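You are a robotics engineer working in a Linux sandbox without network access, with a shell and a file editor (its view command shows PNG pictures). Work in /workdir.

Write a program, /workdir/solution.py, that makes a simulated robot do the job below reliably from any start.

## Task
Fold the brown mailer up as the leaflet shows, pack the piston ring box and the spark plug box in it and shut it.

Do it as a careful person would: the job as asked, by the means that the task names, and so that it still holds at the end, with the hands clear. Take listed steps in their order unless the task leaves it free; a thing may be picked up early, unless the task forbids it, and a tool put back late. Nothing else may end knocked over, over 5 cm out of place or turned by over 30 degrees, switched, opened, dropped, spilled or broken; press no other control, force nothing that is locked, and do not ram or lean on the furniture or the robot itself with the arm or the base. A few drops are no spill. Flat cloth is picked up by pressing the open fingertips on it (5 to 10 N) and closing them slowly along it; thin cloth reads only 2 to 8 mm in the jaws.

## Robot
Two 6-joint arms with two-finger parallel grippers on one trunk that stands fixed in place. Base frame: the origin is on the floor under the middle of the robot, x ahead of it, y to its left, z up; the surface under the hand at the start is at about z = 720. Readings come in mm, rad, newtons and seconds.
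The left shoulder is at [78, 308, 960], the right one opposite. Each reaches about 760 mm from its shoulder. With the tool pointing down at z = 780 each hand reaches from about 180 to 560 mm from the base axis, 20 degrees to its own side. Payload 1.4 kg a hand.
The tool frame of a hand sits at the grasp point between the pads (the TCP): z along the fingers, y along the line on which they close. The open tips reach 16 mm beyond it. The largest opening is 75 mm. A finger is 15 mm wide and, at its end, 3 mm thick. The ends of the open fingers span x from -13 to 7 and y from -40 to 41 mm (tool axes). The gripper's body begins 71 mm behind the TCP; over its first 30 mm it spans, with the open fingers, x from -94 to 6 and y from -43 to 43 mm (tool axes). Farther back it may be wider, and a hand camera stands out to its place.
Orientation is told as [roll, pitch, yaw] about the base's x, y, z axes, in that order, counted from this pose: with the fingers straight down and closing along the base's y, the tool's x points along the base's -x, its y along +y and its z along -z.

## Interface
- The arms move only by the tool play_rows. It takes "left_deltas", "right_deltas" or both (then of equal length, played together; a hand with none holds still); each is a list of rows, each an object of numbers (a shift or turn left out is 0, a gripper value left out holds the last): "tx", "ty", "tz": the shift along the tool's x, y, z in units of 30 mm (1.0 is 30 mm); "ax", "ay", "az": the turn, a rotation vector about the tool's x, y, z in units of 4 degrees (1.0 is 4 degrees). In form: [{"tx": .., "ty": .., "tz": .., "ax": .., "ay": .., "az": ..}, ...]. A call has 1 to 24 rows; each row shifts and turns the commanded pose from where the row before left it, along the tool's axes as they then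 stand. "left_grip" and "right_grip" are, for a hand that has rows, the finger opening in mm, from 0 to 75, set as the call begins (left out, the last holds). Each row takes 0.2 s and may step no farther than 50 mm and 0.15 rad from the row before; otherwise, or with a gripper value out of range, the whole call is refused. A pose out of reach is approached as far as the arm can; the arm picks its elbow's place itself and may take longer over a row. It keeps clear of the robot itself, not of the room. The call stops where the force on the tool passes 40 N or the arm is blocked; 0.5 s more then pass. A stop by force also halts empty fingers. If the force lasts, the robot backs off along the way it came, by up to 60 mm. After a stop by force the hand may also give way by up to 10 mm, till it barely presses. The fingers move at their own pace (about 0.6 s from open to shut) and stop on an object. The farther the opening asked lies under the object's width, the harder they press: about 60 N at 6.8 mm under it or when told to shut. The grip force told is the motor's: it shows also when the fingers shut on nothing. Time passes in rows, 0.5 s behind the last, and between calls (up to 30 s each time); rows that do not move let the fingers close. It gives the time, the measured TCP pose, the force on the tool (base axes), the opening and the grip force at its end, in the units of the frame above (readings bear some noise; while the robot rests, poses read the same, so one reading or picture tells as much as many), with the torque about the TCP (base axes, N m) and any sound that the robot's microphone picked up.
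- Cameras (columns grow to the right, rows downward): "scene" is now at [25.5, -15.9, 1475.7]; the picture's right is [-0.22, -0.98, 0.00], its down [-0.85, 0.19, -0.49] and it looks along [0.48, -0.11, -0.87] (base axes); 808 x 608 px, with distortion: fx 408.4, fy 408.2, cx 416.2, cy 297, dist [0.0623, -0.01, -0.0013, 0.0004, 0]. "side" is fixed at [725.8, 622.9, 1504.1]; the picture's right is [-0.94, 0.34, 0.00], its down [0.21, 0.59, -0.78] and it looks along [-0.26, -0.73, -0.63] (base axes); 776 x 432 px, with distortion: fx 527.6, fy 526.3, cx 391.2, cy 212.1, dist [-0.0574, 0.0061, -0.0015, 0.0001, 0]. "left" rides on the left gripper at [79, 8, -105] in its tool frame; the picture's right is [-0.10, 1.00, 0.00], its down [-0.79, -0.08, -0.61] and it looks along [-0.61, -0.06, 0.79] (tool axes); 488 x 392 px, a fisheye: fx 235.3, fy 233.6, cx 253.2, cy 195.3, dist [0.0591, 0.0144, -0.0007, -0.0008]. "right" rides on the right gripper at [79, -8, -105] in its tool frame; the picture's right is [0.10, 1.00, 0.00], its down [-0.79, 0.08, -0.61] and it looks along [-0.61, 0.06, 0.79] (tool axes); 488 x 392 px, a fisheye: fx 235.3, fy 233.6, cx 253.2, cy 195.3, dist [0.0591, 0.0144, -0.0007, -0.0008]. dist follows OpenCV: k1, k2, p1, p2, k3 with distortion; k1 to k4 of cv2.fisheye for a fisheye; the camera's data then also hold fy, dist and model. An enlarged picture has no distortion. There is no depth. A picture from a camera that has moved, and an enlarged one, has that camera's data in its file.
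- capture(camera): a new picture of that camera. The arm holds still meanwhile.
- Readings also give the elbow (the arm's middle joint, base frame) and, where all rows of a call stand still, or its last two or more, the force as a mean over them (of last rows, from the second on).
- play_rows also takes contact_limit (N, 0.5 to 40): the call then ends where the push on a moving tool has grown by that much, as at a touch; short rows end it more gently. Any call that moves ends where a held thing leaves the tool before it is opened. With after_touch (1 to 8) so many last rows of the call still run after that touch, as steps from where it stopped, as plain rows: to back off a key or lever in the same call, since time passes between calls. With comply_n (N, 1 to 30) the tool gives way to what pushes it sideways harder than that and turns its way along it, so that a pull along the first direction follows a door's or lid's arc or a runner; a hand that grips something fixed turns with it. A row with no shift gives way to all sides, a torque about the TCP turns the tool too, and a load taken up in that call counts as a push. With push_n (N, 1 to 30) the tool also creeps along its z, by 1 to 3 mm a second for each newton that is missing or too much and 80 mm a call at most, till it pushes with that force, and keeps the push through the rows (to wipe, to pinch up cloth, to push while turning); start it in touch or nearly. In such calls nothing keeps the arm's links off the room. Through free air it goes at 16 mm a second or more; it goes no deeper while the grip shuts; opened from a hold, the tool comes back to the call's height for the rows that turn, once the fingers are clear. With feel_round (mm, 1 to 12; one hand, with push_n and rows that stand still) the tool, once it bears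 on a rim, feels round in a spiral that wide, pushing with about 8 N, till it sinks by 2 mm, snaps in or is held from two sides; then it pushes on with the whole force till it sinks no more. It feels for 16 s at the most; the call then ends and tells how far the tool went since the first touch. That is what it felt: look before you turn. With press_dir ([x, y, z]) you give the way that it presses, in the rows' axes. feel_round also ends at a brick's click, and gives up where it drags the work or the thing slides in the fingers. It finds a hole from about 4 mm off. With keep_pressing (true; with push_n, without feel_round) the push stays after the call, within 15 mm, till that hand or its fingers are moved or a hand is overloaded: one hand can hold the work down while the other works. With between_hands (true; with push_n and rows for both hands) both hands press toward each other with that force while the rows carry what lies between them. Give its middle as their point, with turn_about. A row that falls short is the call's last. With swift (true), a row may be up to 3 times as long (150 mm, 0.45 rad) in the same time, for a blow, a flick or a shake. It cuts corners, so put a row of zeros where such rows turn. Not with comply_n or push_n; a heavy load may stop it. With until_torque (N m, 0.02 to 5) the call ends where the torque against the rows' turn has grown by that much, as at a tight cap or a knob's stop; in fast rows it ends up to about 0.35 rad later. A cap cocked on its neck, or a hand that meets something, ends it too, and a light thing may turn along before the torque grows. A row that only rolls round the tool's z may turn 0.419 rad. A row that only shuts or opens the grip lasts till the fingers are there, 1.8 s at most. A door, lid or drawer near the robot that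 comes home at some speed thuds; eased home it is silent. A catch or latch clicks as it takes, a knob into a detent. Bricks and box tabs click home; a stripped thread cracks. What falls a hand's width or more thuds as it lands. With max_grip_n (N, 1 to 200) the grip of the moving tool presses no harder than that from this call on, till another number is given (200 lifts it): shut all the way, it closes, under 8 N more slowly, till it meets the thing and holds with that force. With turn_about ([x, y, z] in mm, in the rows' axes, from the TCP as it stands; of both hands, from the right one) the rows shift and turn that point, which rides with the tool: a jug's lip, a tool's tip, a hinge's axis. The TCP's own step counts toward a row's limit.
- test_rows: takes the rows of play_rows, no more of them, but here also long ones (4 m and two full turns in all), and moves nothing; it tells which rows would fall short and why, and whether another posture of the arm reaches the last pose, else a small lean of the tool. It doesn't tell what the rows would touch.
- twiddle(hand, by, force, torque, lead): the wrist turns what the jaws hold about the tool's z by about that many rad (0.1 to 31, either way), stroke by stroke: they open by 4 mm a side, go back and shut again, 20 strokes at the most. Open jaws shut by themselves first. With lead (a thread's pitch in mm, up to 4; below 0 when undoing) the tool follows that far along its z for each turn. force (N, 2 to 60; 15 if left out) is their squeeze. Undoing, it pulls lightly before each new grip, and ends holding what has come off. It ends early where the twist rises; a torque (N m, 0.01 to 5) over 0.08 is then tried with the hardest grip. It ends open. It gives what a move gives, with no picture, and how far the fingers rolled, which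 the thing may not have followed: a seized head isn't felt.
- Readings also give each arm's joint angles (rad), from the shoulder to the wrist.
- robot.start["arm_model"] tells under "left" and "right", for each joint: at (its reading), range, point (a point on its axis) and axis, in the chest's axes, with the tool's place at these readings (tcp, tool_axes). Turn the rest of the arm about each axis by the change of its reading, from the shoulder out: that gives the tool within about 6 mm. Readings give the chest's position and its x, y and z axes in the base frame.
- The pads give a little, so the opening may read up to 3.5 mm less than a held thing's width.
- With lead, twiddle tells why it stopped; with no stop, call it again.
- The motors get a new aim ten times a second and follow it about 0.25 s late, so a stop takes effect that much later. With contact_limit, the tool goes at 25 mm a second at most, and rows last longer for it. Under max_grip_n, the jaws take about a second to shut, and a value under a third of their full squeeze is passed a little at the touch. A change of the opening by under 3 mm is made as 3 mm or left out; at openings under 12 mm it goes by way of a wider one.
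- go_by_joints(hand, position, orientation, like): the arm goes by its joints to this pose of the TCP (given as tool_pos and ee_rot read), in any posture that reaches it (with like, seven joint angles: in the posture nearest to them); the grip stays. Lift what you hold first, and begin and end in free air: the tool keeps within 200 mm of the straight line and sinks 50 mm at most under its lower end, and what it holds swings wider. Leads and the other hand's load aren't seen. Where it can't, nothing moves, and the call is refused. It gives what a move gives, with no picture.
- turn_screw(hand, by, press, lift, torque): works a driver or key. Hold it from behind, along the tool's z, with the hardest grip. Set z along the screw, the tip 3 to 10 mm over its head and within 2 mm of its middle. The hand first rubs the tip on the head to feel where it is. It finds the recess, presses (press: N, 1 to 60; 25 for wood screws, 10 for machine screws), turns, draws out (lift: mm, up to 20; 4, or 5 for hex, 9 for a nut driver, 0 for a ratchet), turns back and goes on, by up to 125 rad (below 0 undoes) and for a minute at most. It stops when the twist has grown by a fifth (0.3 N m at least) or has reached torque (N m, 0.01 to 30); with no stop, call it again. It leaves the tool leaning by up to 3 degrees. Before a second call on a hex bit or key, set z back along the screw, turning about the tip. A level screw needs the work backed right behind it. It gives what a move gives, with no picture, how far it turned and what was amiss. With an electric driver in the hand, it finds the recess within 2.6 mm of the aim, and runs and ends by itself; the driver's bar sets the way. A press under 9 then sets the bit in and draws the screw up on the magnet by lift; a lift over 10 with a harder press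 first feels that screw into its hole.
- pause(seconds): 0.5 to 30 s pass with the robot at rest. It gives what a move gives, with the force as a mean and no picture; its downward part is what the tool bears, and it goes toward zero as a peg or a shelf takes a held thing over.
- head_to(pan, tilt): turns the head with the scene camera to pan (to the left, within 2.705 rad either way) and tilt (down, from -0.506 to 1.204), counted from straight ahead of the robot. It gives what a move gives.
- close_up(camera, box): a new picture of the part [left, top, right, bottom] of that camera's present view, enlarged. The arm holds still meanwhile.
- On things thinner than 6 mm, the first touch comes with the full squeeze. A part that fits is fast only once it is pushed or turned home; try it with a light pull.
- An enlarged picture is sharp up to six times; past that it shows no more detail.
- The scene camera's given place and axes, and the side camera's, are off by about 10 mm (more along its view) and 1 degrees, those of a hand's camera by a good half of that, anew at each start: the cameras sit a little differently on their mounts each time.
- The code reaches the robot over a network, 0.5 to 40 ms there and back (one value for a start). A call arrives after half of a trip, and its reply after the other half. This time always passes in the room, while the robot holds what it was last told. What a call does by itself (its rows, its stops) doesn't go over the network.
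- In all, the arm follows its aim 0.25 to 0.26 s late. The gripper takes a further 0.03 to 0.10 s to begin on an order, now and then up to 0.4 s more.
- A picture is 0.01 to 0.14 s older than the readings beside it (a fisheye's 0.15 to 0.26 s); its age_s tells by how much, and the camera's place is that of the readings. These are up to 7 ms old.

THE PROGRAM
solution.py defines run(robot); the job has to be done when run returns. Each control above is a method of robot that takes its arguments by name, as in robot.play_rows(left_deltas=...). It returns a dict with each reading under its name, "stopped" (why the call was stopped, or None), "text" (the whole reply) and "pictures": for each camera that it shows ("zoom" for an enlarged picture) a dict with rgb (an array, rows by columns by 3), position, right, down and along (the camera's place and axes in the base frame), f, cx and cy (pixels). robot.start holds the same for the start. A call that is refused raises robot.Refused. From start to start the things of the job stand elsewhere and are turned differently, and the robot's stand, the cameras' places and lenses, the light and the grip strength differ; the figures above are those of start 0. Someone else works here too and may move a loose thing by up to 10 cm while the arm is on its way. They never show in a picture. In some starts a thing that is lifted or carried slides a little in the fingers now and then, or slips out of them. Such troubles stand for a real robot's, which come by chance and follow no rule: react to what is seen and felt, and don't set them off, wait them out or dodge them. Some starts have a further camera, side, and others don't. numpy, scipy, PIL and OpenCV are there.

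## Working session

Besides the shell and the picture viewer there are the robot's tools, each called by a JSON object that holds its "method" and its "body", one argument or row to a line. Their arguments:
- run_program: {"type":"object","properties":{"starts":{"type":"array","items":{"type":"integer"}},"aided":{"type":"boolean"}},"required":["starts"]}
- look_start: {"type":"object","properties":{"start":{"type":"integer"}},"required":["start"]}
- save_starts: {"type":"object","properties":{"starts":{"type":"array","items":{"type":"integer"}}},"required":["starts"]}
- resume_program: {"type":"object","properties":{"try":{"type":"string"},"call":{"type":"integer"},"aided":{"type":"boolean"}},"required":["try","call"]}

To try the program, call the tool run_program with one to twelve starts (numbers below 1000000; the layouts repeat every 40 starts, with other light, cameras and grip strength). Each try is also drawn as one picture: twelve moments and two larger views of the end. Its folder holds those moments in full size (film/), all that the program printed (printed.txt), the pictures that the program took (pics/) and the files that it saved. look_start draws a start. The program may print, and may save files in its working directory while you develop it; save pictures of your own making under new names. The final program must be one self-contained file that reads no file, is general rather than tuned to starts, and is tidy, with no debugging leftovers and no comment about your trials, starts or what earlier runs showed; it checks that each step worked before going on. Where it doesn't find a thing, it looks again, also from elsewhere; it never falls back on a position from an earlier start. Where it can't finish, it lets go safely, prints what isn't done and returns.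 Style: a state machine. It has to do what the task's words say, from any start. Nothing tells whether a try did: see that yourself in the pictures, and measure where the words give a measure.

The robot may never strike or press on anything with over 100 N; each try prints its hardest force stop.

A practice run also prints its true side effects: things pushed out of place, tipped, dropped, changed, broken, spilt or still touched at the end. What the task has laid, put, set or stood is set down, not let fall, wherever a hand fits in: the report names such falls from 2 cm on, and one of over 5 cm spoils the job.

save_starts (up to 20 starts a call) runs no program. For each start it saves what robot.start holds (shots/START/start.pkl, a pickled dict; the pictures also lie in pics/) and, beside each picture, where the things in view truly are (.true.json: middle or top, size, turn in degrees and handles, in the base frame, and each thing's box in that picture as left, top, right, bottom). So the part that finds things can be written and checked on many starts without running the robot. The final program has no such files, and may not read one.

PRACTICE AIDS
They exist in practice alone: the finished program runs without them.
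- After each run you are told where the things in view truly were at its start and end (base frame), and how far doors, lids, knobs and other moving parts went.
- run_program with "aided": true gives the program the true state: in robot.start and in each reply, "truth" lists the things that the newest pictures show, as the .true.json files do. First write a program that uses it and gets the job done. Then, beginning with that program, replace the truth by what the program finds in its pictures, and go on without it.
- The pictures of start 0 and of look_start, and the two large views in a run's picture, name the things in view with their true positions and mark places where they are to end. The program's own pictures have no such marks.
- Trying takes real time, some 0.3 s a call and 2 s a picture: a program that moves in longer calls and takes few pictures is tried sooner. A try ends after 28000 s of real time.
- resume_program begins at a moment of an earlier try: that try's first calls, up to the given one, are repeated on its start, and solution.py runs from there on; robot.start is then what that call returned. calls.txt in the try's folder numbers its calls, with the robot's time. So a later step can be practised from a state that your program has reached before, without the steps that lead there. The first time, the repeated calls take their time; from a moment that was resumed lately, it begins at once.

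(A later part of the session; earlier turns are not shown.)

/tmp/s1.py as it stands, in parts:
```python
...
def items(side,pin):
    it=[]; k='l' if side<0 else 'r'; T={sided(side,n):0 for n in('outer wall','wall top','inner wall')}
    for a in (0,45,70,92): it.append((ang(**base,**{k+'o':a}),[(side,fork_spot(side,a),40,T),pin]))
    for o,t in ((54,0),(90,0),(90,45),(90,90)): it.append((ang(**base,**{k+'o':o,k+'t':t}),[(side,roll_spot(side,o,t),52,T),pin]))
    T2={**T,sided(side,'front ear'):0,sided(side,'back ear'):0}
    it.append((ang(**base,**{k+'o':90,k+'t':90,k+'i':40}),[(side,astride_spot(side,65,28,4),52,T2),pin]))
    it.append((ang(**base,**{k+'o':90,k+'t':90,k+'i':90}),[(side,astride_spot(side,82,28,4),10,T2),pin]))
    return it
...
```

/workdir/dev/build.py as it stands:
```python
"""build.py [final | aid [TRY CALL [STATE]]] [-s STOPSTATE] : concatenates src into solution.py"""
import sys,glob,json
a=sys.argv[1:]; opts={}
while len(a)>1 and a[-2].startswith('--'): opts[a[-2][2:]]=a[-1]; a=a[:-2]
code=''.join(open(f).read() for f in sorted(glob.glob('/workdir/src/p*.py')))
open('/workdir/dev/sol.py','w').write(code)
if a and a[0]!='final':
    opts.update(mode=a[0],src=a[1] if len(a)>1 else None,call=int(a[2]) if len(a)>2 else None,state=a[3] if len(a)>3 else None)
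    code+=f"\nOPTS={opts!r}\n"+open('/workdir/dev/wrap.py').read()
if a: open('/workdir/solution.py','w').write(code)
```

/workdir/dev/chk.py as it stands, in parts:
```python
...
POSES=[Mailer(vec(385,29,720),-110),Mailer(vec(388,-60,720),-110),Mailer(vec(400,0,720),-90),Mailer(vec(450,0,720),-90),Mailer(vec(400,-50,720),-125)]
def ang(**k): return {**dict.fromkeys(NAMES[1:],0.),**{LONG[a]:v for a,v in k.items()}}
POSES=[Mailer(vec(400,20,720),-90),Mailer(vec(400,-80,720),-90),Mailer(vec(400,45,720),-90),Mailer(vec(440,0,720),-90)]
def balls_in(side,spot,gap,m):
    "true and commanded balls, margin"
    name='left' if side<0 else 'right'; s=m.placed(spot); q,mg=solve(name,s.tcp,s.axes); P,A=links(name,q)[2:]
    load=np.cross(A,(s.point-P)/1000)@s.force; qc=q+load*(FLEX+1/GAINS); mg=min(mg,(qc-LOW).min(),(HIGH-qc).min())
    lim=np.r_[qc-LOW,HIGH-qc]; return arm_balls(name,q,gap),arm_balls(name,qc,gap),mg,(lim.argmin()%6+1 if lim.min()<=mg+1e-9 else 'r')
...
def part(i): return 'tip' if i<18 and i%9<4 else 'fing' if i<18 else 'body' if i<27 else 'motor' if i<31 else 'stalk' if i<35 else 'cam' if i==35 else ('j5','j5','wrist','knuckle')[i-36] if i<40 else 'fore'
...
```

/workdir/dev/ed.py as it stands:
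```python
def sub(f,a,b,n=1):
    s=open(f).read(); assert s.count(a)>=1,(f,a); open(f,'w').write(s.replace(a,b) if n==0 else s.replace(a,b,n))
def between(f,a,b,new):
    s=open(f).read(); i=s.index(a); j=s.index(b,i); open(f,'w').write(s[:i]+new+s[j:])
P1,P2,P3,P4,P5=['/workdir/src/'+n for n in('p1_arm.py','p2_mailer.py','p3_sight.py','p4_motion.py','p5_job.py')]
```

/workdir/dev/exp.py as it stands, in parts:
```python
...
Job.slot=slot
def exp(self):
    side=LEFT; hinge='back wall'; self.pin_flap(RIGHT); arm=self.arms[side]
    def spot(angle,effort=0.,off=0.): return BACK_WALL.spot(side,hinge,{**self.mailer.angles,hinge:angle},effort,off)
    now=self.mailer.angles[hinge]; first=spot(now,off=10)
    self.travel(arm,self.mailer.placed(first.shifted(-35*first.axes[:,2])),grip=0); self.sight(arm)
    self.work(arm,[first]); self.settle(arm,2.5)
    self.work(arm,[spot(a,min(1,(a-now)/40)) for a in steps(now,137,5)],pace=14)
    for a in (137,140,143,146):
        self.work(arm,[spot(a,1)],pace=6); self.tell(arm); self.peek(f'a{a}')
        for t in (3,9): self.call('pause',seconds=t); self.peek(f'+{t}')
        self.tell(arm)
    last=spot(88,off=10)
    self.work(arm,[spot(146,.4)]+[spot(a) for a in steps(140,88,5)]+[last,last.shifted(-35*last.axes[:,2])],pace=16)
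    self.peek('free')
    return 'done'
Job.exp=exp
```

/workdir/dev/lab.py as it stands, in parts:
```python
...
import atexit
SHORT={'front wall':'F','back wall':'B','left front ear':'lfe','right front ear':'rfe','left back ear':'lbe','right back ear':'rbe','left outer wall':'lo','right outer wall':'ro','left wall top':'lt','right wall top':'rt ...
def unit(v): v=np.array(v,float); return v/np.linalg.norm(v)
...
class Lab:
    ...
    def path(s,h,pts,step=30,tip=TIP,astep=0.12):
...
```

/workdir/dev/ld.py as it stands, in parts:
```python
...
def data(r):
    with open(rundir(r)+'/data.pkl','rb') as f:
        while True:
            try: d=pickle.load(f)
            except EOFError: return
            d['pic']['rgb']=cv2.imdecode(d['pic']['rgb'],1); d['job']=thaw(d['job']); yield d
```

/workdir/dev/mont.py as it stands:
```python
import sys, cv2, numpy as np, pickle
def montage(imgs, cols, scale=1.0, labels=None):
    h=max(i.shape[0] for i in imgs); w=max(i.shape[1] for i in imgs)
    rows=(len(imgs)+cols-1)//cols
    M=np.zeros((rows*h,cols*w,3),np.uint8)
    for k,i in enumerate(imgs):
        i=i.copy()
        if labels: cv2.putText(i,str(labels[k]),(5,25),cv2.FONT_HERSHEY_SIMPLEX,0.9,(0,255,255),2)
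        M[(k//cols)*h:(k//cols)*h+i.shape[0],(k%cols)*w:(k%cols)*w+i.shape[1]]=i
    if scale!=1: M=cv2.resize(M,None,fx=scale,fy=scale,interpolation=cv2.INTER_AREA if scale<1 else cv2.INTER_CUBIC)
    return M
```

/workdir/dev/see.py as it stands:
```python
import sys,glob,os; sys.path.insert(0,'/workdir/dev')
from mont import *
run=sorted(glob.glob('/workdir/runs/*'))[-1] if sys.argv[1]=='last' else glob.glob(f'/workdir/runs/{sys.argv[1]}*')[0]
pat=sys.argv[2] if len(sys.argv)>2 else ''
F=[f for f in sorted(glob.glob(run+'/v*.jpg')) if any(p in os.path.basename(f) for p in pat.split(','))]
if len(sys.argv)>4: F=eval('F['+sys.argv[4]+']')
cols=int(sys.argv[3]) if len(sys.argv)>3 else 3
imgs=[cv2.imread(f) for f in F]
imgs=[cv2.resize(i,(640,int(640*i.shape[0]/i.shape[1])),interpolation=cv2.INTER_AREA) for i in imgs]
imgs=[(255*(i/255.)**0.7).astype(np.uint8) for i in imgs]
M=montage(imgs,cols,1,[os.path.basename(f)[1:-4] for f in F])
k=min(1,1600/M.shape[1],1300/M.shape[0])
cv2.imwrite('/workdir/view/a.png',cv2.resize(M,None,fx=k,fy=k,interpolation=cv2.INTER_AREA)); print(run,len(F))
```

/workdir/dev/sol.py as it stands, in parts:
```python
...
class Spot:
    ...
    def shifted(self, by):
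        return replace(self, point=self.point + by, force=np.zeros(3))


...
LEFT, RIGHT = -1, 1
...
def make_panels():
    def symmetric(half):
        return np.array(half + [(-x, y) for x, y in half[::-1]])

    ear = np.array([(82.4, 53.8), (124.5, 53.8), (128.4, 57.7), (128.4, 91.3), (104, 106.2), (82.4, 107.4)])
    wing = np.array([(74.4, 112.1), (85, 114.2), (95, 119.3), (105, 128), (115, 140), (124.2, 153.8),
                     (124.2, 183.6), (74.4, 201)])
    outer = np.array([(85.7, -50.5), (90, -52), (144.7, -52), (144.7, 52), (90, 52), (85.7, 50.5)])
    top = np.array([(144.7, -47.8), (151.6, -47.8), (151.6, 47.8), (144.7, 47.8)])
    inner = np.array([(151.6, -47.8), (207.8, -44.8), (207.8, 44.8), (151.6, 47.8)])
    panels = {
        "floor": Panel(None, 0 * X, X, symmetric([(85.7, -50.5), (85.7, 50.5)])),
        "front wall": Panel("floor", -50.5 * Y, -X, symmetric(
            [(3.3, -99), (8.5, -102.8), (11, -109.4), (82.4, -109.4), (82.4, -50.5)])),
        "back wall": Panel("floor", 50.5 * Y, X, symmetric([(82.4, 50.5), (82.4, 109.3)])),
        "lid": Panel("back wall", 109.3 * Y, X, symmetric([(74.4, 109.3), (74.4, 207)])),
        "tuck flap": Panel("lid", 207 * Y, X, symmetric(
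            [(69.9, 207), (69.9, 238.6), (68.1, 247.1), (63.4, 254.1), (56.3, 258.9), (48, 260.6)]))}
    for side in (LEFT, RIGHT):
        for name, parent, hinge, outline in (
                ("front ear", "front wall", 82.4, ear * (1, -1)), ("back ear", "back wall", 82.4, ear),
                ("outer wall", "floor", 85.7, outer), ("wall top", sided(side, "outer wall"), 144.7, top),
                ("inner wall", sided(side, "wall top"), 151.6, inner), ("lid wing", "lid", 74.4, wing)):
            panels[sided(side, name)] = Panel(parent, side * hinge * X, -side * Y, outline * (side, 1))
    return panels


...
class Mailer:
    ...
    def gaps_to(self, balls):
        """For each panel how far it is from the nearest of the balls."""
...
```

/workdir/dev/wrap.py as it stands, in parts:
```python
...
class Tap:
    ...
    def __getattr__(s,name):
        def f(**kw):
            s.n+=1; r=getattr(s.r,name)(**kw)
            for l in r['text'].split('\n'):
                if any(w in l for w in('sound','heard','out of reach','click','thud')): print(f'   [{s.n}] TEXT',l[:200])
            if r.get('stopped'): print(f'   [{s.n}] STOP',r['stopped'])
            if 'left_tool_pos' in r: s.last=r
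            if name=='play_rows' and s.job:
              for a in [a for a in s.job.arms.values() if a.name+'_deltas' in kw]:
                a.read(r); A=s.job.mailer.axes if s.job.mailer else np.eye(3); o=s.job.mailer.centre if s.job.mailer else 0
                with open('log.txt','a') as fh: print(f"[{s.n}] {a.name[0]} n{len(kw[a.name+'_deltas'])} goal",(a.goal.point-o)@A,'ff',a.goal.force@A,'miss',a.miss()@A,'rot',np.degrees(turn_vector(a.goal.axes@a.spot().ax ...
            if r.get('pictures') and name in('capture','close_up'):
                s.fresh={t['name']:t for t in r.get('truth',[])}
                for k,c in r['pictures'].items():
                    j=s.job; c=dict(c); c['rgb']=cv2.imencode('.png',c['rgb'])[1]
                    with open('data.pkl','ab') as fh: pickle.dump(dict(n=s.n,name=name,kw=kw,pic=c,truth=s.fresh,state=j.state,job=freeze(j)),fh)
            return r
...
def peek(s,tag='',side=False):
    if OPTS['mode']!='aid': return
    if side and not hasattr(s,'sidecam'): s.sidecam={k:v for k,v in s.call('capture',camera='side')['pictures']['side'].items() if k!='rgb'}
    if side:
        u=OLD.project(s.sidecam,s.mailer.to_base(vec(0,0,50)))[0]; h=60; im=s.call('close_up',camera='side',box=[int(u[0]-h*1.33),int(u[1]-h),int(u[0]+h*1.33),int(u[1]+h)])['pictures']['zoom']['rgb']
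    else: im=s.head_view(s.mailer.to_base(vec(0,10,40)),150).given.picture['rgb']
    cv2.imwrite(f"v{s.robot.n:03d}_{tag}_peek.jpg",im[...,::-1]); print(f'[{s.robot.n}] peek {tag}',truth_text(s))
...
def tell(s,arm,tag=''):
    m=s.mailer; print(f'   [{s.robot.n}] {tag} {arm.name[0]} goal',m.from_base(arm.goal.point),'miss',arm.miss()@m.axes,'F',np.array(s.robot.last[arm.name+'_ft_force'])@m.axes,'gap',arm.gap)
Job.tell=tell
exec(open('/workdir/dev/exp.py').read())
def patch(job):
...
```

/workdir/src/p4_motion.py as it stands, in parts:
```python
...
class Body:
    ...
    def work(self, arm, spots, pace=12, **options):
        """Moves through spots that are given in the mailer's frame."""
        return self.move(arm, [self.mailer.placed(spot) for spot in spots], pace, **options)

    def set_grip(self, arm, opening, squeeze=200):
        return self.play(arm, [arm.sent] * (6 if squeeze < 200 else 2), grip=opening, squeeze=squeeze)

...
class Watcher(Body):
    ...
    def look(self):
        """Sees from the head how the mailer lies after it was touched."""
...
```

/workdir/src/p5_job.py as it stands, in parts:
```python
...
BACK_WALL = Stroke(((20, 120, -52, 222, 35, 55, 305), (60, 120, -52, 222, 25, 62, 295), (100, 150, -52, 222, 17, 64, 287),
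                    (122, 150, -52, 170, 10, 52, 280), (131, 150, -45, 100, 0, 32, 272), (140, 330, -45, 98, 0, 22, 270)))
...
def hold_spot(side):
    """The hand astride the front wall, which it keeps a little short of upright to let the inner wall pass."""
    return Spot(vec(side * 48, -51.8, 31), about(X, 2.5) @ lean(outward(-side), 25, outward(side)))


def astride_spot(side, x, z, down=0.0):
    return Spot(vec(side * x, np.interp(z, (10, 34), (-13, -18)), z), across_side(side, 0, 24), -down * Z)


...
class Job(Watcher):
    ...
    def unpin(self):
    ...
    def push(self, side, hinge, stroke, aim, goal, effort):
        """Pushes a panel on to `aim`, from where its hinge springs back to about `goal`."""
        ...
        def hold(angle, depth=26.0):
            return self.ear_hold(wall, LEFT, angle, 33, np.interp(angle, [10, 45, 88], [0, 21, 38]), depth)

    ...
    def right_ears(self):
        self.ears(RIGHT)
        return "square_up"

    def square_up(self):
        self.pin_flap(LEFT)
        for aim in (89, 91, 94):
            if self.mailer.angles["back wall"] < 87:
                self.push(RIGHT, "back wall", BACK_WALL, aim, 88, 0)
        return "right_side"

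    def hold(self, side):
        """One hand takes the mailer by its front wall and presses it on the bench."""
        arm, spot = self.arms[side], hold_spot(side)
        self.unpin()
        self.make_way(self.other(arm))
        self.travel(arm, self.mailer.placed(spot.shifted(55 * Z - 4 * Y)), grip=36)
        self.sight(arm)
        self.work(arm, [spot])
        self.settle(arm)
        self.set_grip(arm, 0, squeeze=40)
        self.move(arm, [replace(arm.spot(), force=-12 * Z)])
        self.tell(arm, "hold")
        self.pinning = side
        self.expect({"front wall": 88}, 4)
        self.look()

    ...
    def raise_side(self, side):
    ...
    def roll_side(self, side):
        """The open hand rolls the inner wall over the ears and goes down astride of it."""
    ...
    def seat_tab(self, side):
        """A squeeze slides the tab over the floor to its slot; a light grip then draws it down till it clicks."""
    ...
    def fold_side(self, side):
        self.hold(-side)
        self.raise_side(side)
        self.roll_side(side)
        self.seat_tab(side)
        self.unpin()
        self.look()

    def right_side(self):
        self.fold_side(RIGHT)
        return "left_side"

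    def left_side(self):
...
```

```bash
cd /workdir; cat runs/061_start5/printed.txt | cut -c1-200 | tail -40; cut -c1-130 runs/061_start5/log.txt | tail -22; cat runs/063_start5/printed.txt | cut -c1-200 | tail -42 | head -24
```

```text
== [282] roll_right
[287] peek t90 box 397,25,1 -92 t0 | F=87 B=88 lfe=58 lbe=92 lo=5 rfe=90 rbe=90 ro=90 rt=80 ri=8 rw=-49
   [288] astride r goal [ 63. -18.  34.] miss [-0.5  1.9  3.2] F [0.9 0.2 2. ] gap 51.9
[289] peek astride box 397,25,0 -92 t0 | F=87 B=88 lfe=58 lbe=92 lo=5 rfe=90 rbe=90 ro=90 rt=99 ri=31 rw=-49
   [296] low r goal [ 75.  -13.4  12. ] miss [ 1.5 -0.3 -1.7] F [-2.5  1.9 -1.9] gap 29.5
[297] peek low box 397,25,0 -92 t0 | F=87 B=88 lfe=58 lbe=92 lo=5 rfe=89 rbe=89 ro=89 rt=98 ri=62 rw=-49
   [298] squeezed r goal [ 75.  -13.4  12. ] miss [ 2.   0.  -1.7] F [-3.2  0.3  0.3] gap 23.5
[299] peek squeezed box 397,25,0 -92 t0 | F=87 B=88 lfe=58 lbe=92 lo=5 rfe=89 rbe=89 ro=89 rt=93 ri=70 rw=-49
   [300] squeezed r goal [ 75.  -13.4  12. ] miss [-4.6 -0.1 -1.8] F [-2.4  0.4  0.2] gap 9.1
[301] peek squeezed box 397,25,1 -92 t0 | F=87 B=88 lfe=58 lbe=92 lo=5 rfe=90 rbe=90 ro=90 rt=71 ri=110 rw=-49
   [302] squeezed r goal [ 75.  -13.4  12. ] miss [-4.5 -0.1 -1.8] F [-1.8  0.1 -0.2] gap 8.5
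[303] peek squeezed box 397,25,0 -92 t0 | F=87 B=88 lfe=58 lbe=92 lo=5 rfe=90 rbe=90 ro=90 rt=70 ri=110 rw=-49
[306] peek relaxed box 397,25,0 -92 t0 | F=87 B=88 lfe=58 lbe=92 lo=5 rfe=90 rbe=90 ro=90 rt=70 ri=110 rw=-49
   [307] TEXT heard: click
   [307] pressed r goal [ 81.5 -13.   10. ] miss [ 3.9 -0.7  0.5] F [-0.   0.6  7.7] gap 9.2
[308] peek pressed box 397,25,0 -92 t0 | F=87 B=88 lfe=58 lbe=92 lo=5 rfe=89 rbe=89 ro=90 rt=82 ri=98 rw=-49
[311] peek opened box 397,25,1 -92 t0 | F=88 B=88 lfe=58 lbe=91 lo=5 rfe=89 rbe=89 ro=90 rt=82 ri=97 rw=-49
[313] peek opened box 396,25,1 -92 t0 | F=88 B=88 lfe=58 lbe=91 lo=5 rfe=89 rbe=89 ro=90 rt=82 ri=97 rw=-49
[283] r n15 goal [ 40.3 -18.   63.5] ff [ 0.  -0.  -2.8] miss [ 0.7 -0.1  2.9] rot [-0.1 -0.5  0.1] F [ 0.7 -0.   1.8] g 51.9 | le
[284] r n1 goal [ 40.3 -18.   63.5] ff [ 0.  -0.  -2.8] miss [-2.6  0.5  0.9] rot [ 0.1  0.8 -0.6] F [-1.   1.4  0.9] g 51.9 | lea
[285] r n1 goal [ 40.3 -18.   63.5] ff [ 0.  -0.  -2.8] miss [ 0.3  0.1 -0.6] rot [-0.   0.1 -0.4] F [-2.7  1.8  0.3] g 51.9 | lea
[286] r n1 goal [ 40.3 -18.   63.5] ff [ 0.  -0.  -2.8] miss [0.9 0.7 0.6] rot [ 0.1 -0.1  0.7] F [1.9 0.5 1.1] g 51.8 | lead [ 0.
[288] r n6 goal [ 63. -18.  34.] ff [ 0.  0. -3.] miss [-0.5  1.9  3.2] rot [0.4 0.2 0.4] F [0.9 0.2 2. ] g 51.9 | lead [ 0.4  0.8
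[290] r n2 goal [ 63. -18.  34.] ff [ 0.  0. -3.] miss [0.3 1.  3.7] rot [ 0.1 -0.1  0.2] F [-0.6 -0.1  3.3] g 42.1 | lead [ 0.4  
[291] r n1 goal [ 70.  -17.6  32. ] ff [0. 0. 0.] miss [6.4 2.  3.4] rot [ 0.5 -1.  -0.1] F [-0.9 -0.5  0. ] g 42.1 | lead [-0.4 -
[292] r n2 goal [ 70.  -17.6  32. ] ff [0. 0. 0.] miss [0.6 1.6 3.9] rot [ 0.2 -0.  -0.1] F [-1.8  0.6 -1.6] g 29.7 | lead [-0.4 -
[293] r n5 goal [ 75.  -13.4  12. ] ff [0. 0. 0.] miss [ 6.5 -0.  -4.9] rot [-0.5 -1.1 -0.4] F [-0.1 -0.4  2.5] g 29.5 | lead [-0.
[294] r n1 goal [ 75.  -13.4  12. ] ff [0. 0. 0.] miss [ 5.8 -2.1  1.3] rot [-0.1 -0.7 -0.3] F [-0.1 -0.8  1.5] g 29.4 | lead [-0.
[295] r n1 goal [ 75.  -13.4  12. ] ff [0. 0. 0.] miss [2.9 0.  1.5] rot [ 0.2 -0.5 -0.1] F [-1.9  1.3 -1.6] g 29.5 | lead [-1.  -
[296] r n1 goal [ 75.  -13.4  12. ] ff [0. 0. 0.] miss [ 0.2  0.2 -1.4] rot [-0.2 -0.6 -0. ] F [-2.5  1.9 -1.9] g 29.5 | lead [-1.
[298] r n6 goal [ 75.  -13.4  12. ] ff [0. 0. 0.] miss [ 2.   0.  -1.7] rot [ 0.1 -0.9  0.1] F [-3.2  0.3  0.3] g 23.5 | lead [-1.
[300] r n6 goal [ 75.  -13.4  12. ] ff [0. 0. 0.] miss [-4.6 -0.1 -1.8] rot [0.1 0.4 0.4] F [-2.4  0.4  0.2] g 9.1 | lead [-1.  -1
[302] r n6 goal [ 75.  -13.4  12. ] ff [0. 0. 0.] miss [-4.5 -0.1 -1.8] rot [-0.   0.4  0.4] F [-1.8  0.1 -0.2] g 8.5 | lead [-1. 
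[304] r n2 goal [ 81.5 -13.4  12. ] ff [0. 0. 0.] miss [ 2.1 -0.4 -1.9] rot [-0.1 -0.3 -0. ] F [-0.7  0.4 -0.3] g 8.4 | lead [-0.4
[305] r n6 goal [ 81.5 -13.4  12. ] ff [0. 0. 0.] miss [ 2.2 -0.3 -1.8] rot [-0.2 -0.5 -0.1] F [-0.1 -0.2  0.8] g 9.2 | lead [-0.4
[307] r n4 goal [ 81.5 -13.   10. ] ff [ 0.  0. -8.] miss [ 3.9 -0.7  0.5] rot [-0.3 -0.8 -0.3] F [-0.   0.6  7.7] g 9.2 | lead [-
[309] r n4 goal [ 81.5 -13.4  12. ] ff [0. 0. 0.] miss [ 3.4 -0.7  4.5] rot [-0.2 -0.6 -0.2] F [-1.1  0.7 -1.6] g 9.2 | lead [-0.1
[310] r n2 goal [ 81.5 -13.4  12. ] ff [0. 0. 0.] miss [2.1 0.6 4.9] rot [ 0.1 -0.3 -0.4] F [-1.6  1.6 -1. ] g 14.4 | lead [-0.1 -
[312] r n2 goal [ 81.5 -13.4  12. ] ff [0. 0. 0.] miss [1.7 0.9 2.5] rot [ 0.1 -0.4 -0.3] F [-0.6  0.6 -0.5] g 30.4 | lead [-0.1 -
   [226] pushed r goal [ 54.5 -35.7  34.3] miss [-3.8  4.7  2.4] F [ 1.3 -0.5  0.1] gap 0.0
[227] peek pushed box 399,23,1 -92 t0 | F=70 B=69 lfe=89 lbe=87 rfe=149 rbe=-14
[230] LOOK 0.86 box 399,23,1 -92 t0 | F=70 lfe=89 lbe=87 rfe=89 rbe=-14
   [236] pushed r goal [53.5 41.  35. ] miss [-6.5  3.4  1.8] F [ 2.8 -3.3  0.7] gap 0.0
[237] peek pushed box 399,22,1 -92 t0 | F=70 B=69 lfe=89 rfe=89 rbe=138
[240] LOOK 0.89 box 399,22,1 -92 t0 | F=70 lfe=89 lbe=87 rfe=89 rbe=82
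== [240] square_up
   [245] pushed r goal [ 52.   66.3 173.1] miss [-0.8  0.4  1.5] F [ 0.8  0.2 -0.9] gap 0.0
[246] peek pushed box 399,22,1 -92 t0 | B=91 lfe=89 lbe=87 rfe=89 rbe=82
[248] LOOK 0.88 box 399,22,1 -92 t0 | B=89 lfe=89 lbe=87 rfe=89 rbe=82
== [248] right_side
   [258] hold l goal [-43.9 -48.8  33.8] miss [ 0.1 -2.8 -2.3] F [-0.1  0.1 13.2] gap 2.7
[259] LOOK 0.84 box 403,19,1 -93 t0 | F=86[89] B=82 lfe=88 lbe=87 rfe=89 rbe=82
[267] LOOK 0.85 box 405,23,1 -92 t0 | F=86[89] B=82 lfe=88 lbe=87 rfe=89 rbe=82 ro=9 rt=5 ri=5
   [269] raised r goal [ 81.4 -24.  123.4] miss [1.8 2.5 0.5] F [ 0.9 -0.7  0.3] gap 0.0
   [273] astride r goal [ 63. -18.  34.] miss [-1.   0.8  1.1] F [-0.3 -0.8  3.3] gap 51.9
[281] peek low box 406,23,1 -92 t0 | F=86 B=84 lfe=88 lbe=87 rfe=89 rbe=89 ro=89 rt=91 ri=70
   [285] pressed r goal [ 81. -13.  10.] miss [ 3.7 -1.9 -7. ] F [ 1.3 -1.  15.6] gap 8.7
[286] peek pressed box 406,22,0 -92 t0 | F=86 B=84 lfe=88 lbe=87 rfe=90 rbe=90 ro=90 rt=69 ri=111
   [291] pressed r goal [ 81. -13.  10.] miss [ 4.2 -1.5 -7.3] F [ 1.  -1.8 19.5] gap 8.5
[292] peek pressed box 406,22,0 -92 t0 | F=86 B=84 lfe=88 lbe=87 rfe=90 rbe=90 ro=90 rt=70 ri=111
   [297] pressed r goal [ 81. -13.  10.] miss [ 4.3 -1.7 -7.6] F [ 1.5 -2.9 21.3] gap 8.5
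[298] peek pressed box 406,22,0 -92 t0 | F=86 B=84 lfe=88 lbe=87 rfe=90 rbe=90 ro=90 rt=70 ri=110
[305] LOOK 0.78 box 406,22,0 -92 t0 | F=83[86] lfe=88 lbe=87 rfe=89 rbe=82 ro=52[90] rt=52[84] ri=64[96]
```

```bash
cd /workdir; grep -E "^ *(29[89]|30[0-9])\b" runs/061_start5/calls.txt | cut -c1-260; echo; grep -E "^ *(28[2-9]|29[0-1])\b" runs/063_start5/calls.txt | cut -c1-260; ls runs/061_start5 | head -30
```

```text
298 644.3 s play_rows
299 644.3 s close_up
300 646.5 s play_rows
301 646.5 s close_up
302 648.2 s play_rows
303 648.2 s close_up
304 649.2 s play_rows
305 650.9 s play_rows
306 650.9 s close_up
307 652.7 s play_rows
308 652.7 s close_up
309 654.1 s play_rows

282 604.3 s play_rows
283 605.2 s play_rows
284 606.9 s play_rows
285 608.8 s play_rows
286 608.8 s close_up
287 610.2 s play_rows
288 611.9 s play_rows
289 612.6 s play_rows
290 614.3 s play_rows
291 616.4 s play_rows
calls.txt
data.pkl
film
film.png
log.txt
pics
printed.txt
solution.py
state.pkl
v287_t90_peek.jpg
v289_astride_peek.jpg
v297_low_peek.jpg
v299_squeezed_peek.jpg
v301_squeezed_peek.jpg
v303_squeezed_peek.jpg
v306_relaxed_peek.jpg
v308_pressed_peek.jpg
v311_opened_peek.jpg
v313_opened_peek.jpg
```

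```bash
cd /workdir; grep -n -B3 -A22 "squeezed" runs/061_start5/solution.py | sed -n 1,50p
```

```text
1712-        self.peek("low")
1713-        for force in (10, 20, 40):
1714-            self.set_grip(arm, 0, squeeze=force)
1715:            self.tell(arm, "squeezed")
1716:            self.peek("squeezed")
1717-        self.work(arm, [astride_spot(side, 81.5, 12)], pace=5)
1718-        self.set_grip(arm, 0, squeeze=3)
1719-        self.peek("relaxed")
1720-        self.work(arm, [astride_spot(side, 81.5, 10, 8)], pace=5)
1721-        self.tell(arm, "pressed")
1722-        self.peek("pressed")
1723-        self.work(arm, [astride_spot(side, 81.5, 12)], pace=5)
1724-        self.set_grip(arm, 14)
1725-        self.peek("opened")
1726-        self.set_grip(arm, 30)
1727-        self.peek("opened")
1728-
1729-    def roll_right(self):
1730-        self.roll_side(RIGHT)
1731-        return "done"
1732-
1733-
1734-def run(robot):
1735-    Job(robot).run()
1736-
1737-OPTS={'mode': 'aid', 'src': '059_start5', 'call': 282, 'state': None}
1738-import sys,os,pickle,glob,time,types,json
```

```bash
cd /workdir; cat dev/ld.py; cat > /tmp/t.py <<'E'
import sys; sys.path.insert(0,'/workdir/dev')
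from ld import *
T={int(l.split()[0]):l.split()[1] for l in open('/workdir/runs/063_start5/calls.txt') if l.split()[0].isdigit()}
for d in data('063'):
    t=d['truth']
    if 'brown mailer back wall' in t and d['n']>165: print(d['n'],T[d['n']],d['name'],d['kw']['camera'],t['brown mailer back wall']['now'],t.get('brown mailer front wall',{}).get('now'),t['brown mailer']['centre'])
E
python3 /tmp/t.py
```

```text
import sys,glob; sys.path.insert(0,'/workdir/dev')
OPTS={}
exec(''.join(open(f).read() for f in sorted(glob.glob('/workdir/src/p*.py')))); exec(open('/workdir/dev/wrap.py').read().replace('def run(','def run_('))
def rundir(r): return sorted(glob.glob('/workdir/runs/*'))[-1] if r=='last' else glob.glob(f'/workdir/runs/{r}*')[0]
def data(r):
    with open(rundir(r)+'/data.pkl','rb') as f:
        while True:
            try: d=pickle.load(f)
            except EOFError: return
            d['pic']['rgb']=cv2.imdecode(d['pic']['rgb'],1); d['job']=thaw(d['job']); yield d
166 312.7 close_up scene 140.2 41.2 [392.0, 22.0, 721.0]
169 330.0 close_up scene 85.7 None [392.0, 22.0, 722.0]
171 332.8 capture left 85.7 None [392.0, 22.0, 722.0]
174 339.2 close_up scene 142.9 41.1 [392.0, 22.0, 721.0]
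177 356.7 close_up scene 88.9 None [392.0, 22.0, 722.0]
179 362.2 capture left 88.9 None [392.0, 22.0, 722.0]
185 368.4 close_up scene 64.1 None [392.0, 22.0, 722.0]
187 370.4 close_up scene 66.8 None [392.0, 22.0, 722.0]
189 374.1 capture left 66.8 41.0 [392.0, 22.0, 722.0]
192 380.0 close_up scene 71.4 137.6 [399.0, 23.0, 721.0]
195 395.6 close_up scene 71.4 83.0 [399.0, 23.0, 722.0]
201 408.7 close_up scene 71.4 75.2 [399.0, 23.0, 722.0]
206 430.3 capture left 71.4 None [399.0, 23.0, 722.0]
210 438.4 close_up scene 68.7 74.9 [399.0, 23.0, 722.0]
227 480.6 close_up scene 68.8 70.0 [399.0, 23.0, 722.0]
237 512.3 close_up scene 68.8 70.0 [399.0, 22.0, 722.0]
242 532.7 capture right 68.6 70.0 [399.0, 22.0, 722.0]
246 537.0 close_up scene 90.8 None [399.0, 22.0, 722.0]
248 538.8 close_up scene 89.1 None [399.0, 22.0, 722.0]
252 549.5 capture left 89.0 70.0 [399.0, 22.0, 722.0]
259 557.5 close_up scene 82.4 85.8 [403.0, 19.0, 722.0]
261 561.5 capture right 82.4 85.7 [403.0, 19.0, 722.0]
267 568.9 close_up scene 82.4 86.0 [405.0, 23.0, 722.0]
281 601.5 close_up scene 83.7 86.0 [406.0, 23.0, 722.0]
286 608.8 close_up scene 83.7 86.0 [406.0, 22.0, 721.0]
292 616.4 close_up scene 83.7 85.9 [406.0, 22.0, 721.0]
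298 624.6 close_up scene 83.7 86.0 [406.0, 22.0, 721.0]
308 641.7 capture right 83.6 83.3 [406.0, 22.0, 721.0]
309 642.4 close_up scene 83.6 83.3 [406.0, 22.0, 721.0]
315 650.1 close_up scene 82.7 87.3 [409.0, 19.0, 722.0]
317 653.8 capture left 82.7 87.1 [409.0, 19.0, 722.0]
323 661.0 close_up scene 82.6 87.5 [408.0, 19.0, 722.0]
339 699.7 close_up scene 85.4 87.1 [408.0, 18.0, 721.0]
344 707.2 close_up scene 85.5 87.1 [408.0, 18.0, 721.0]
350 714.8 close_up scene 85.5 87.1 [408.0, 19.0, 721.0]
356 723.0 close_up scene 85.5 87.1 [408.0, 19.0, 721.0]
```

```bash
cd /workdir; cat > /tmp/t.py <<'E'
import sys; sys.path.insert(0,'/workdir/dev')
from opt import *
A=ang(B=89,F=86,lfe=88,lbe=87,rfe=89,rbe=82)
for side in (LEFT,RIGHT):
  for dz in (0,25,55):
    sp=hold_spot(side).shifted(dz*Z)
    for m in POSES:
        b=balls_in(side,sp,36,m)[0]; M=replace(m,angles=A)
        P=sorted((round(v),OLD.SHORT.get(k,k),part(i)) for i in range(len(b)) for k,v in M.gaps_to(b[i:i+1]).items() if k in('lid','tuck flap','left lid wing','right lid wing'))
        print(side,dz,P[:2],end=' | ')
    print()
E
python3 /tmp/t.py; python3 dev/see.py 063 v252,v259 2
```

```text
-1 0 [(30, 'tf', 'j5'), (46, 'tf', 'j5')] | -1 0 [(40, 'tf', 'j5'), (55, 'tf', 'j5')] | -1 0 [(27, 'tf', 'j5'), (43, 'tf', 'j5')] | -1 0 [(29, 'tf', 'j5'), (45, 'tf', 'j5')] | 
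-1 25 [(43, 'tf', 'j5'), (61, 'lid', 'body')] | -1 25 [(53, 'tf', 'j5'), (61, 'lid', 'body')] | -1 25 [(40, 'tf', 'j5'), (59, 'tf', 'j5')] | -1 25 [(42, 'tf', 'j5'), (61, 'lid', 'body')] | 
-1 55 [(62, 'lid', 'fing'), (62, 'lw', 'fing')] | -1 55 [(62, 'lid', 'fing'), (62, 'lw', 'fing')] | -1 55 [(62, 'lid', 'fing'), (62, 'lw', 'fing')] | -1 55 [(62, 'lid', 'fing'), (62, 'lw', 'fing')] | 
1 0 [(34, 'tf', 'j5'), (50, 'tf', 'j5')] | 1 0 [(23, 'tf', 'j5'), (39, 'tf', 'j5')] | 1 0 [(37, 'tf', 'j5'), (52, 'tf', 'j5')] | 1 0 [(29, 'tf', 'j5'), (45, 'tf', 'j5')] | 
1 25 [(47, 'tf', 'j5'), (61, 'lid', 'body')] | 1 25 [(36, 'tf', 'j5'), (55, 'tf', 'j5')] | 1 25 [(50, 'tf', 'j5'), (61, 'lid', 'body')] | 1 25 [(42, 'tf', 'j5'), (61, 'lid', 'body')] | 
1 55 [(62, 'lid', 'fing'), (62, 'rw', 'fing')] | 1 55 [(58, 'tf', 'j5'), (62, 'lid', 'fing')] | 1 55 [(62, 'lid', 'fing'), (62, 'rw', 'fing')] | 1 55 [(62, 'lid', 'fing'), (62, 'rw', 'fing')] | 
/workdir/runs/063_start5 2
```

View /workdir/view/a.png

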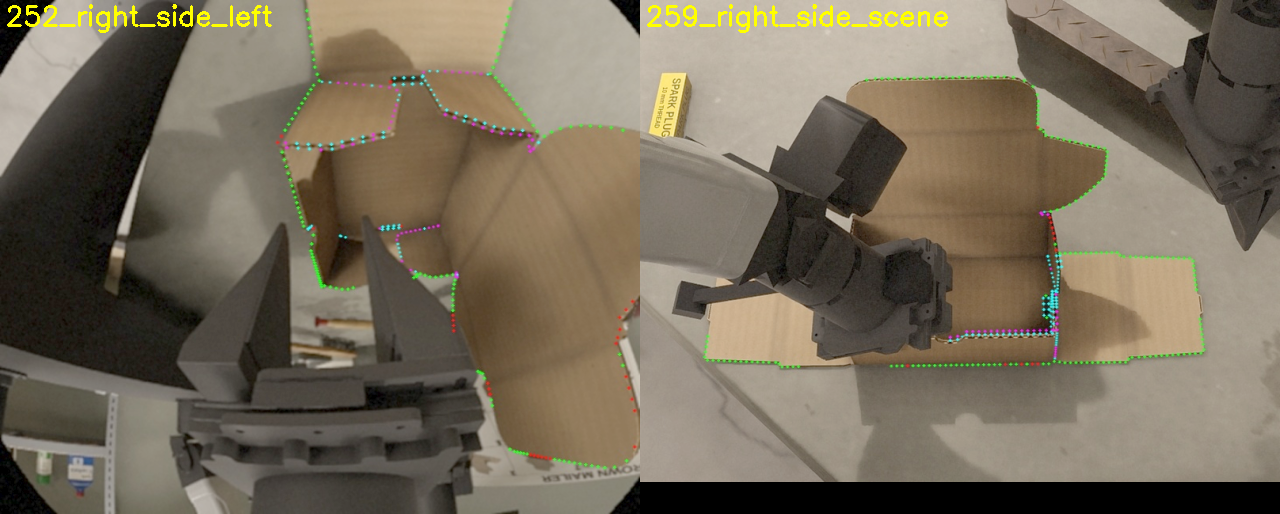

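```bash
cd /workdir; cat > /tmp/e.py <<'E'
import sys; sys.path.insert(0,'/workdir/dev')
from ed import *
between(P5,'    def square_up(self):','    def hold(self, side):','''    def square_up(self, side):
        """Short of upright, the back wall's ears stand too high for the side walls to close over them."""
        for aim in (90, 92, 94):
            if self.mailer.angles["back wall"] < 87:
                self.push(side, "back wall", BACK_WALL, aim, 88, 0)

''')
sub(P5,'        return "square_up"','        return "right_side"')
sub(P5,'''        self.hold(-side)
        self.raise_side(side)
        self.roll_side(side)
        self.seat_tab(side)
        self.unpin()
        self.look()

    def right_side(self):
        self.fold_side(RIGHT)
        return "left_side"
''','''        self.hold(-side)
        self.square_up(side)
        self.raise_side(side)
        self.roll_side(side)

    def right_side(self):
        self.fold_side(RIGHT)
        return "exp"
''')
sub('/workdir/dev/wrap.py',"'g',a.gap,'| lead'","'g',a.gap,r[a.name+'_grip_force'],'| lead'")
sub('/workdir/dev/wrap.py',"'gap',arm.gap)","'gap',arm.gap,s.robot.last.get(arm.name+'_grip_force'))")
between('/workdir/dev/exp.py','def exp(self):','Job.exp=exp','''def exp(self):
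    side=RIGHT; arm=self.arms[side]; clicks=self.clicks
    self.set_grip(arm,0,squeeze=28); self.tell(arm,'28')
    self.work(arm,[astride_spot(side,81,13)],pace=5)
    for sq in (4,3,2,1):
        self.set_grip(arm,0,squeeze=sq); self.tell(arm,str(sq))
    self.peek('relaxed')
    for down in (4,8,12):
        self.work(arm,[astride_spot(side,81,11,down)],pace=4); self.tell(arm,'pressed'); self.peek('pressed')
    return 'done'
''')
E
python3 /tmp/e.py; python3 dev/build.py aid 063 240 right_side; python3 dev/dry.py
```

```text
== right_side
== exp
dry ok 33 calls 0.6 s
```

{"method": "resume_program", "body": {
  "try": "063_start5",
  "call": 240,
  "aided": true
}}

```text
start 5: the program ran to its end; ended at 613 s after 52 calls; force stops 0; side effects: spares mailer front is still touched; spares mailer right side is still touched; spares mailer right inner is still touched; picture: runs/064_start5/film.png
truly, at the start (base frame, mm): brown mailer middle [341.0, -71.0, 721.0], turned -121.0 degrees; piston ring box middle [530.0, 145.0, 728.0], turned -90.0 degrees; brown mailer inside top [344.0, -73.0, 723.0], turned -121.0 degrees; spark plug box middle [362.0, 154.0, 730.0], turned 167.0 degrees; brown mailer right back ear middle [353.0, -201.0, 721.0], turned to 0.0 degrees (shut 90.0, open 0.0); brown mailer right lid wing middle [426.0, -236.0, 721.0], turned to 0.0 degrees (shut 90.0, open 0.0); brown mailer back wall middle [409.0, -113.0, 721.0], turned to -0.0 degrees (shut 90.0, open 0.0); brown mailer lid middle [476.0, -154.0, 721.0], turned to -0.0 degrees (shut 90.0, open 0.0); brown mailer right outer wall middle [280.0, -170.0, 721.0], turned to -0.0 degrees (shut 90.0, open 0.0); brown mailer right wall top middle [263.0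, -198.0, 721.0], turned to -0.0 degrees (shut 90.0, open 0.0); brown mailer right inner wall middle [247.0, -225.0, 721.0], turned to -0.0 degrees (shut 90.0, open 0.0); brown mailer tuck flap middle [540.0, -193.0, 721.0], turned to -0.0 degrees (shut 90.0, open 0.0); lapping stick middle [350.0, -370.0, 729.0], turned -127.0 degrees; brown mailer left inner wall middle [435.0, 83.0, 721.0], turned to -0.0 degrees (shut 90.0, open 0.0); brown mailer left lid wing middle [526.0, -72.0, 721.0], turned to 0.0 degrees (shut 90.0, open 0.0); brown mailer left back ear middle [462.0, -23.0, 721.0], turned to 0.0 degrees (shut 90.0, open 0.0)
truly, at the end (base frame, mm): brown mailer middle [403.0, 26.0, 721.0], turned -92.0 degrees; piston ring box middle [573.0, 386.0, 728.0], turned 9.0 degrees; brown mailer inside top [407.0, 26.0, 723.0], turned -92.0 degrees; spark plug box middle [625.0, 284.0, 730.0], turned 177.0 degrees; brown mailer right outer wall middle [400.0, -60.0, 751.0], turned to 90.0 degrees (shut 90.0, open 0.0); brown mailer right inner wall middle [400.0, -54.0, 754.0], turned to 110.6 degrees (shut 90.0, open 0.0); brown mailer right front ear middle [370.0, -56.0, 751.0], turned to 89.5 degrees (shut 90.0, open 0.0); brown mailer right wall top middle [400.0, -57.0, 782.0], turned to 69.5 degrees (shut 90.0, open 0.0); brown mailer left front ear middle [376.0, 110.0, 751.0], turned to 88.5 degrees (shut 90.0, open 0.0); brown mailer right back ear middle [431.0, -58.0, 751.0], turned to 89.5 degrees (shut 90.0, open 0.0); brown mailer front wall middle [351.0, 28.0, 751.0], turned to 86.9 degrees (shut 90.0, open 0.0); brown mailer left back ear middle [437.0, 108.0, 751.0], turned to 87.0 degrees (shut 90.0, open 0.0); brown mailer left outer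 wall middle [407.0, 141.0, 722.0], turned to 0.9 degrees (shut 90.0, open 0.0); brown mailer back wall middle [456.0, 24.0, 751.0], turned to 86.1 degrees (shut 90.0, open 0.0); brown mailer right lid wing middle [458.0, -72.0, 829.0], turned to -0.7 degrees (shut 90.0, open 0.0); brown mailer left wall top middle [409.0, 174.0, 722.0], turned to -0.1 degrees (shut 90.0, open 0.0)
truly, parts that move: brown mailer right back ear turns from 90 (shut) to 0 (open) degrees: 0 at the start, -31.1 to 138.7 on the way, 89.5 at the end; brown mailer right lid wing turns from 90 (shut) to 0 (open) degrees: 0 at the start, -0.7 to 0 on the way, -0.7 at the end; brown mailer back wall turns from 90 (shut) to 0 (open) degrees: -0 at the start, -0 to 149 on the way, 86.1 at the end; brown mailer lid turns from 90 (shut) to 0 (open) degrees: -0 at the start, -1 to 9.9 on the way, 0.1 at the end; brown mailer right outer wall turns from 90 (shut) to 0 (open) degrees: -0 at the start, -0.7 to 90.4 on the way, 90 at the end; brown mailer right wall top turns from 90 (shut) to 0 (open) degrees: -0 at the start, -0.2 to 98.8 on the way, 69.5 at the end; brown mailer right inner wall turns from 90 (shut) to 0 (open) degrees: -0 at the start, -0 to 110.6 on the way, 110.6 at the end; brown mailer tuck flap turns from 90 (shut) to 0 (open) degrees: -0 at the start, -0 to 0.3 on the way, 0.2 at the end
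== [240] right_side
   [249] hold l goal [-45.6 -50.1  33.4] miss [0.9 0.  0. ] F [-1.4  0.5 12. ] gap 2.7 37.7
[250] LOOK 0.82 box 399,23,1 -93 t0 | F=87 B=71[69] lfe=88 lbe=87 rfe=89 rbe=82
   [255] pushed r goal [ 52.   63.  173.2] miss [-0.6  0.1  0.6] F [ 0.2  2.5 -0.6] gap 0.0 39.4
[256] peek pushed box 399,23,1 -93 t0 | F=87 B=91 lfe=88 lbe=87 rfe=89
[258] LOOK 0.89 box 399,23,1 -93 t0 | F=87 B=89 lfe=88 lbe=87 rfe=89
[260] sight r 0.82 corr [-3.9 -8.4 -1.1]
[266] LOOK 0.84 box 403,26,1 -92 t0 | F=87 B=88 lfe=88 lbe=87 rfe=89 ro=10 rt=6 ri=5
   [268] raised r goal [ 81.4 -24.  123.4] miss [1.3 2.4 0.8] F [ 1.9 -1.9 -0.3] gap 0.0 39.6
   [271] astride r goal [ 63. -18.  34.] miss [ 4.2 -4.1 -8.6] F [ 2.2 -0.8  2.9] gap 51.9 0.0
[279] peek low box 403,26,0 -92 t0 | F=87 B=86 lfe=88 lbe=87 rfe=90 rbe=90 ro=90 rt=98 ri=61
== [279] exp
   [280] 28 r goal [ 76.  -13.4  12. ] miss [-4.3  0.3  0.4] F [-2.7  2.1  0.3] gap 8.7 31.0
   [282] 4 r goal [ 81.  -13.6  13. ] miss [2.3 0.  0.3] F [-0.3  1.1 -0.1] gap 8.7 30.9
   [283] 3 r goal [ 81.  -13.6  13. ] miss [ 2.  -0.2  0.2] F [-1.2  1.5  0.9] gap 8.7 30.7
   [284] 2 r goal [ 81.  -13.6  13. ] miss [ 2.  -0.2  0.2] F [-1.8  1.   0.1] gap 8.7 30.3
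   [285] 1 r goal [ 81.  -13.6  13. ] miss [ 1.9 -0.1  0.2] F [ 0.1  1.1 -0.8] gap 8.7 30.6
[286] peek relaxed box 403,26,1 -92 t1 | F=87 B=86 lfe=88 lbe=87 rfe=90 rbe=90 ro=90 rt=69 ri=111
   [287] pressed r goal [ 81.  -13.2  11. ] miss [ 2.4 -0.6 -4. ] F [ 1.1 -1.1  6.6] gap 8.5 30.3
[288] peek pressed box 403,26,1 -92 t1 | F=87 B=86 lfe=88 lbe=87 rfe=90 rbe=90 ro=90 rt=69 ri=111
   [289] pressed r goal [ 81.  -13.2  11. ] miss [ 3.4 -1.2 -3.9] F [-0.   0.6 11.7] gap 8.5 30.5
[290] peek pressed box 403,26,0 -92 t0 | F=87 B=86 lfe=88 lbe=87 rfe=90 rbe=90 ro=90 rt=70 ri=111
   [291] pressed r goal [ 81.  -13.2  11. ] miss [ 4.1 -1.7 -4.3] F [-0.5 -0.1 16.4] gap 8.5 30.0
[292] peek pressed box 403,26,0 -92 t0 | F=87 B=86 lfe=88 lbe=87 rfe=90 rbe=90 ro=90 rt=70 ri=111
```

```bash
cd /workdir; grep -E "^\[(259|26[0-9]|27[0-9])\]" runs/064_start5/log.txt | cut -c1-125; python3 dev/see.py 064 v260,v266 2
```

```text
[259] r n14 goal [248.6 -24.   58. ] ff [0. 0. 0.] miss [1.1 2.9 0.3] rot [ 0.1 -0.   0.2] F [-0.4 -0.   2. ] g 0.0 38.9 | le
[261] r n3 goal [243.6 -24.   33. ] ff [0. 0. 0.] miss [ 2.7  6.4 -6.9] rot [ 0.8 -1.4 -0.3] F [-0.3 -5.8  5.9] g 0.0 39.9 | 
[262] l n8 goal [-53.2 -51.1  40.3] ff [0. 0. 0.] miss [1.7 1.5 1.2] rot [ 0.2 -0.4 -0. ] F [ 1.2  0.7 -0.2] g 2.7 37.4 | lea
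[263] r n4 goal [203.6 -24.   33. ] ff [0. 0. 0.] miss [1.  2.  0.6] rot [-0.2 -0.   0.1] F [ 0.8  1.1 -2.1] g 0.0 38.9 | lea
[264] l n3 goal [-46.1 -51.1  33.4] ff [0. 0. 0.] miss [ 2.1 -1.1 -0.3] rot [-0.2  0.   0. ] F [-1.4 -1.4  1.7] g 2.7 38.3 | 
[265] l n4 goal [-46.1 -51.1  33.4] ff [  0.   0. -12.] miss [ 1.8 -4.  -2.9] rot [-0.5 -0.2  0.1] F [-2.   0.6 16.4] g 2.7 3
[267] r n24 goal [ 81.4 -24.  123.4] ff [-1.2 -0.  -0. ] miss [-16.6   2.2   0.1] rot [ 1.3 -6.3 -2.9] F [ 1.4 -0.6  0.8] g 0
[268] r n3 goal [ 81.4 -24.  123.4] ff [-1.2 -0.  -0. ] miss [1.3 2.4 0.8] rot [-0.2 -0.4 -0.1] F [ 1.9 -1.9 -0.3] g 0.0 39.6
[270] r n15 goal [ 40.3 -18.   63.5] ff [ 0.  -0.  -2.8] miss [0.9 0.7 0.4] rot [-0.1 -0.4  0.1] F [-1.7 -1.5  2.7] g 51.9 0.
[271] r n6 goal [ 63. -18.  34.] ff [ 0.  0. -3.] miss [ 4.2 -4.1 -8.6] rot [-1.6 -1.6  0.4] F [ 2.2 -0.8  2.9] g 51.9 0.0 | 
[272] r n2 goal [ 63. -18.  34.] ff [ 0.  0. -3.] miss [-0.7 -2.3 -1.9] rot [-1.1 -0.1  0.3] F [1.4 0.6 3.3] g 41.9 0.2 | lea
[273] r n1 goal [ 70.  -17.6  32. ] ff [0. 0. 0.] miss [ 6.4 -1.1 -1.5] rot [-0.8 -1.1  0.1] F [-2.7  3.  -1.7] g 42.1 1.0 | 
[274] r n2 goal [ 70.  -17.6  32. ] ff [0. 0. 0.] miss [ 1.3 -1.  -0.4] rot [-0.5 -0.2  0.1] F [-0.3  0.4 -0.6] g 30.2 1.8 | 
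[275] r n5 goal [ 76.  -13.4  12. ] ff [0. 0. 0.] miss [ 7.2 -1.9 -6.8] rot [-1.2 -1.5 -0.2] F [-0.7 -1.4  3. ] g 30.0 0.8 | 
[276] r n1 goal [ 76.  -13.4  12. ] ff [0. 0. 0.] miss [ 4.9 -2.  -1.1] rot [-0.4 -0.9  0. ] F [-0.5 -1.3  2.7] g 30.0 0.7 | 
[277] r n1 goal [ 76.  -13.4  12. ] ff [0. 0. 0.] miss [ 3.4 -0.8  0.6] rot [-0.2 -0.5  0.1] F [-1.  -1.8  2.3] g 30.1 1.1 | 
[278] r n1 goal [ 76.  -13.4  12. ] ff [0. 0. 0.] miss [ 3.2 -0.4 -1. ] rot [-0.1 -0.6  0. ] F [-4.3  1.2 -0.5] g 30.1 0.9 | 
/workdir/runs/064_start5 2
```

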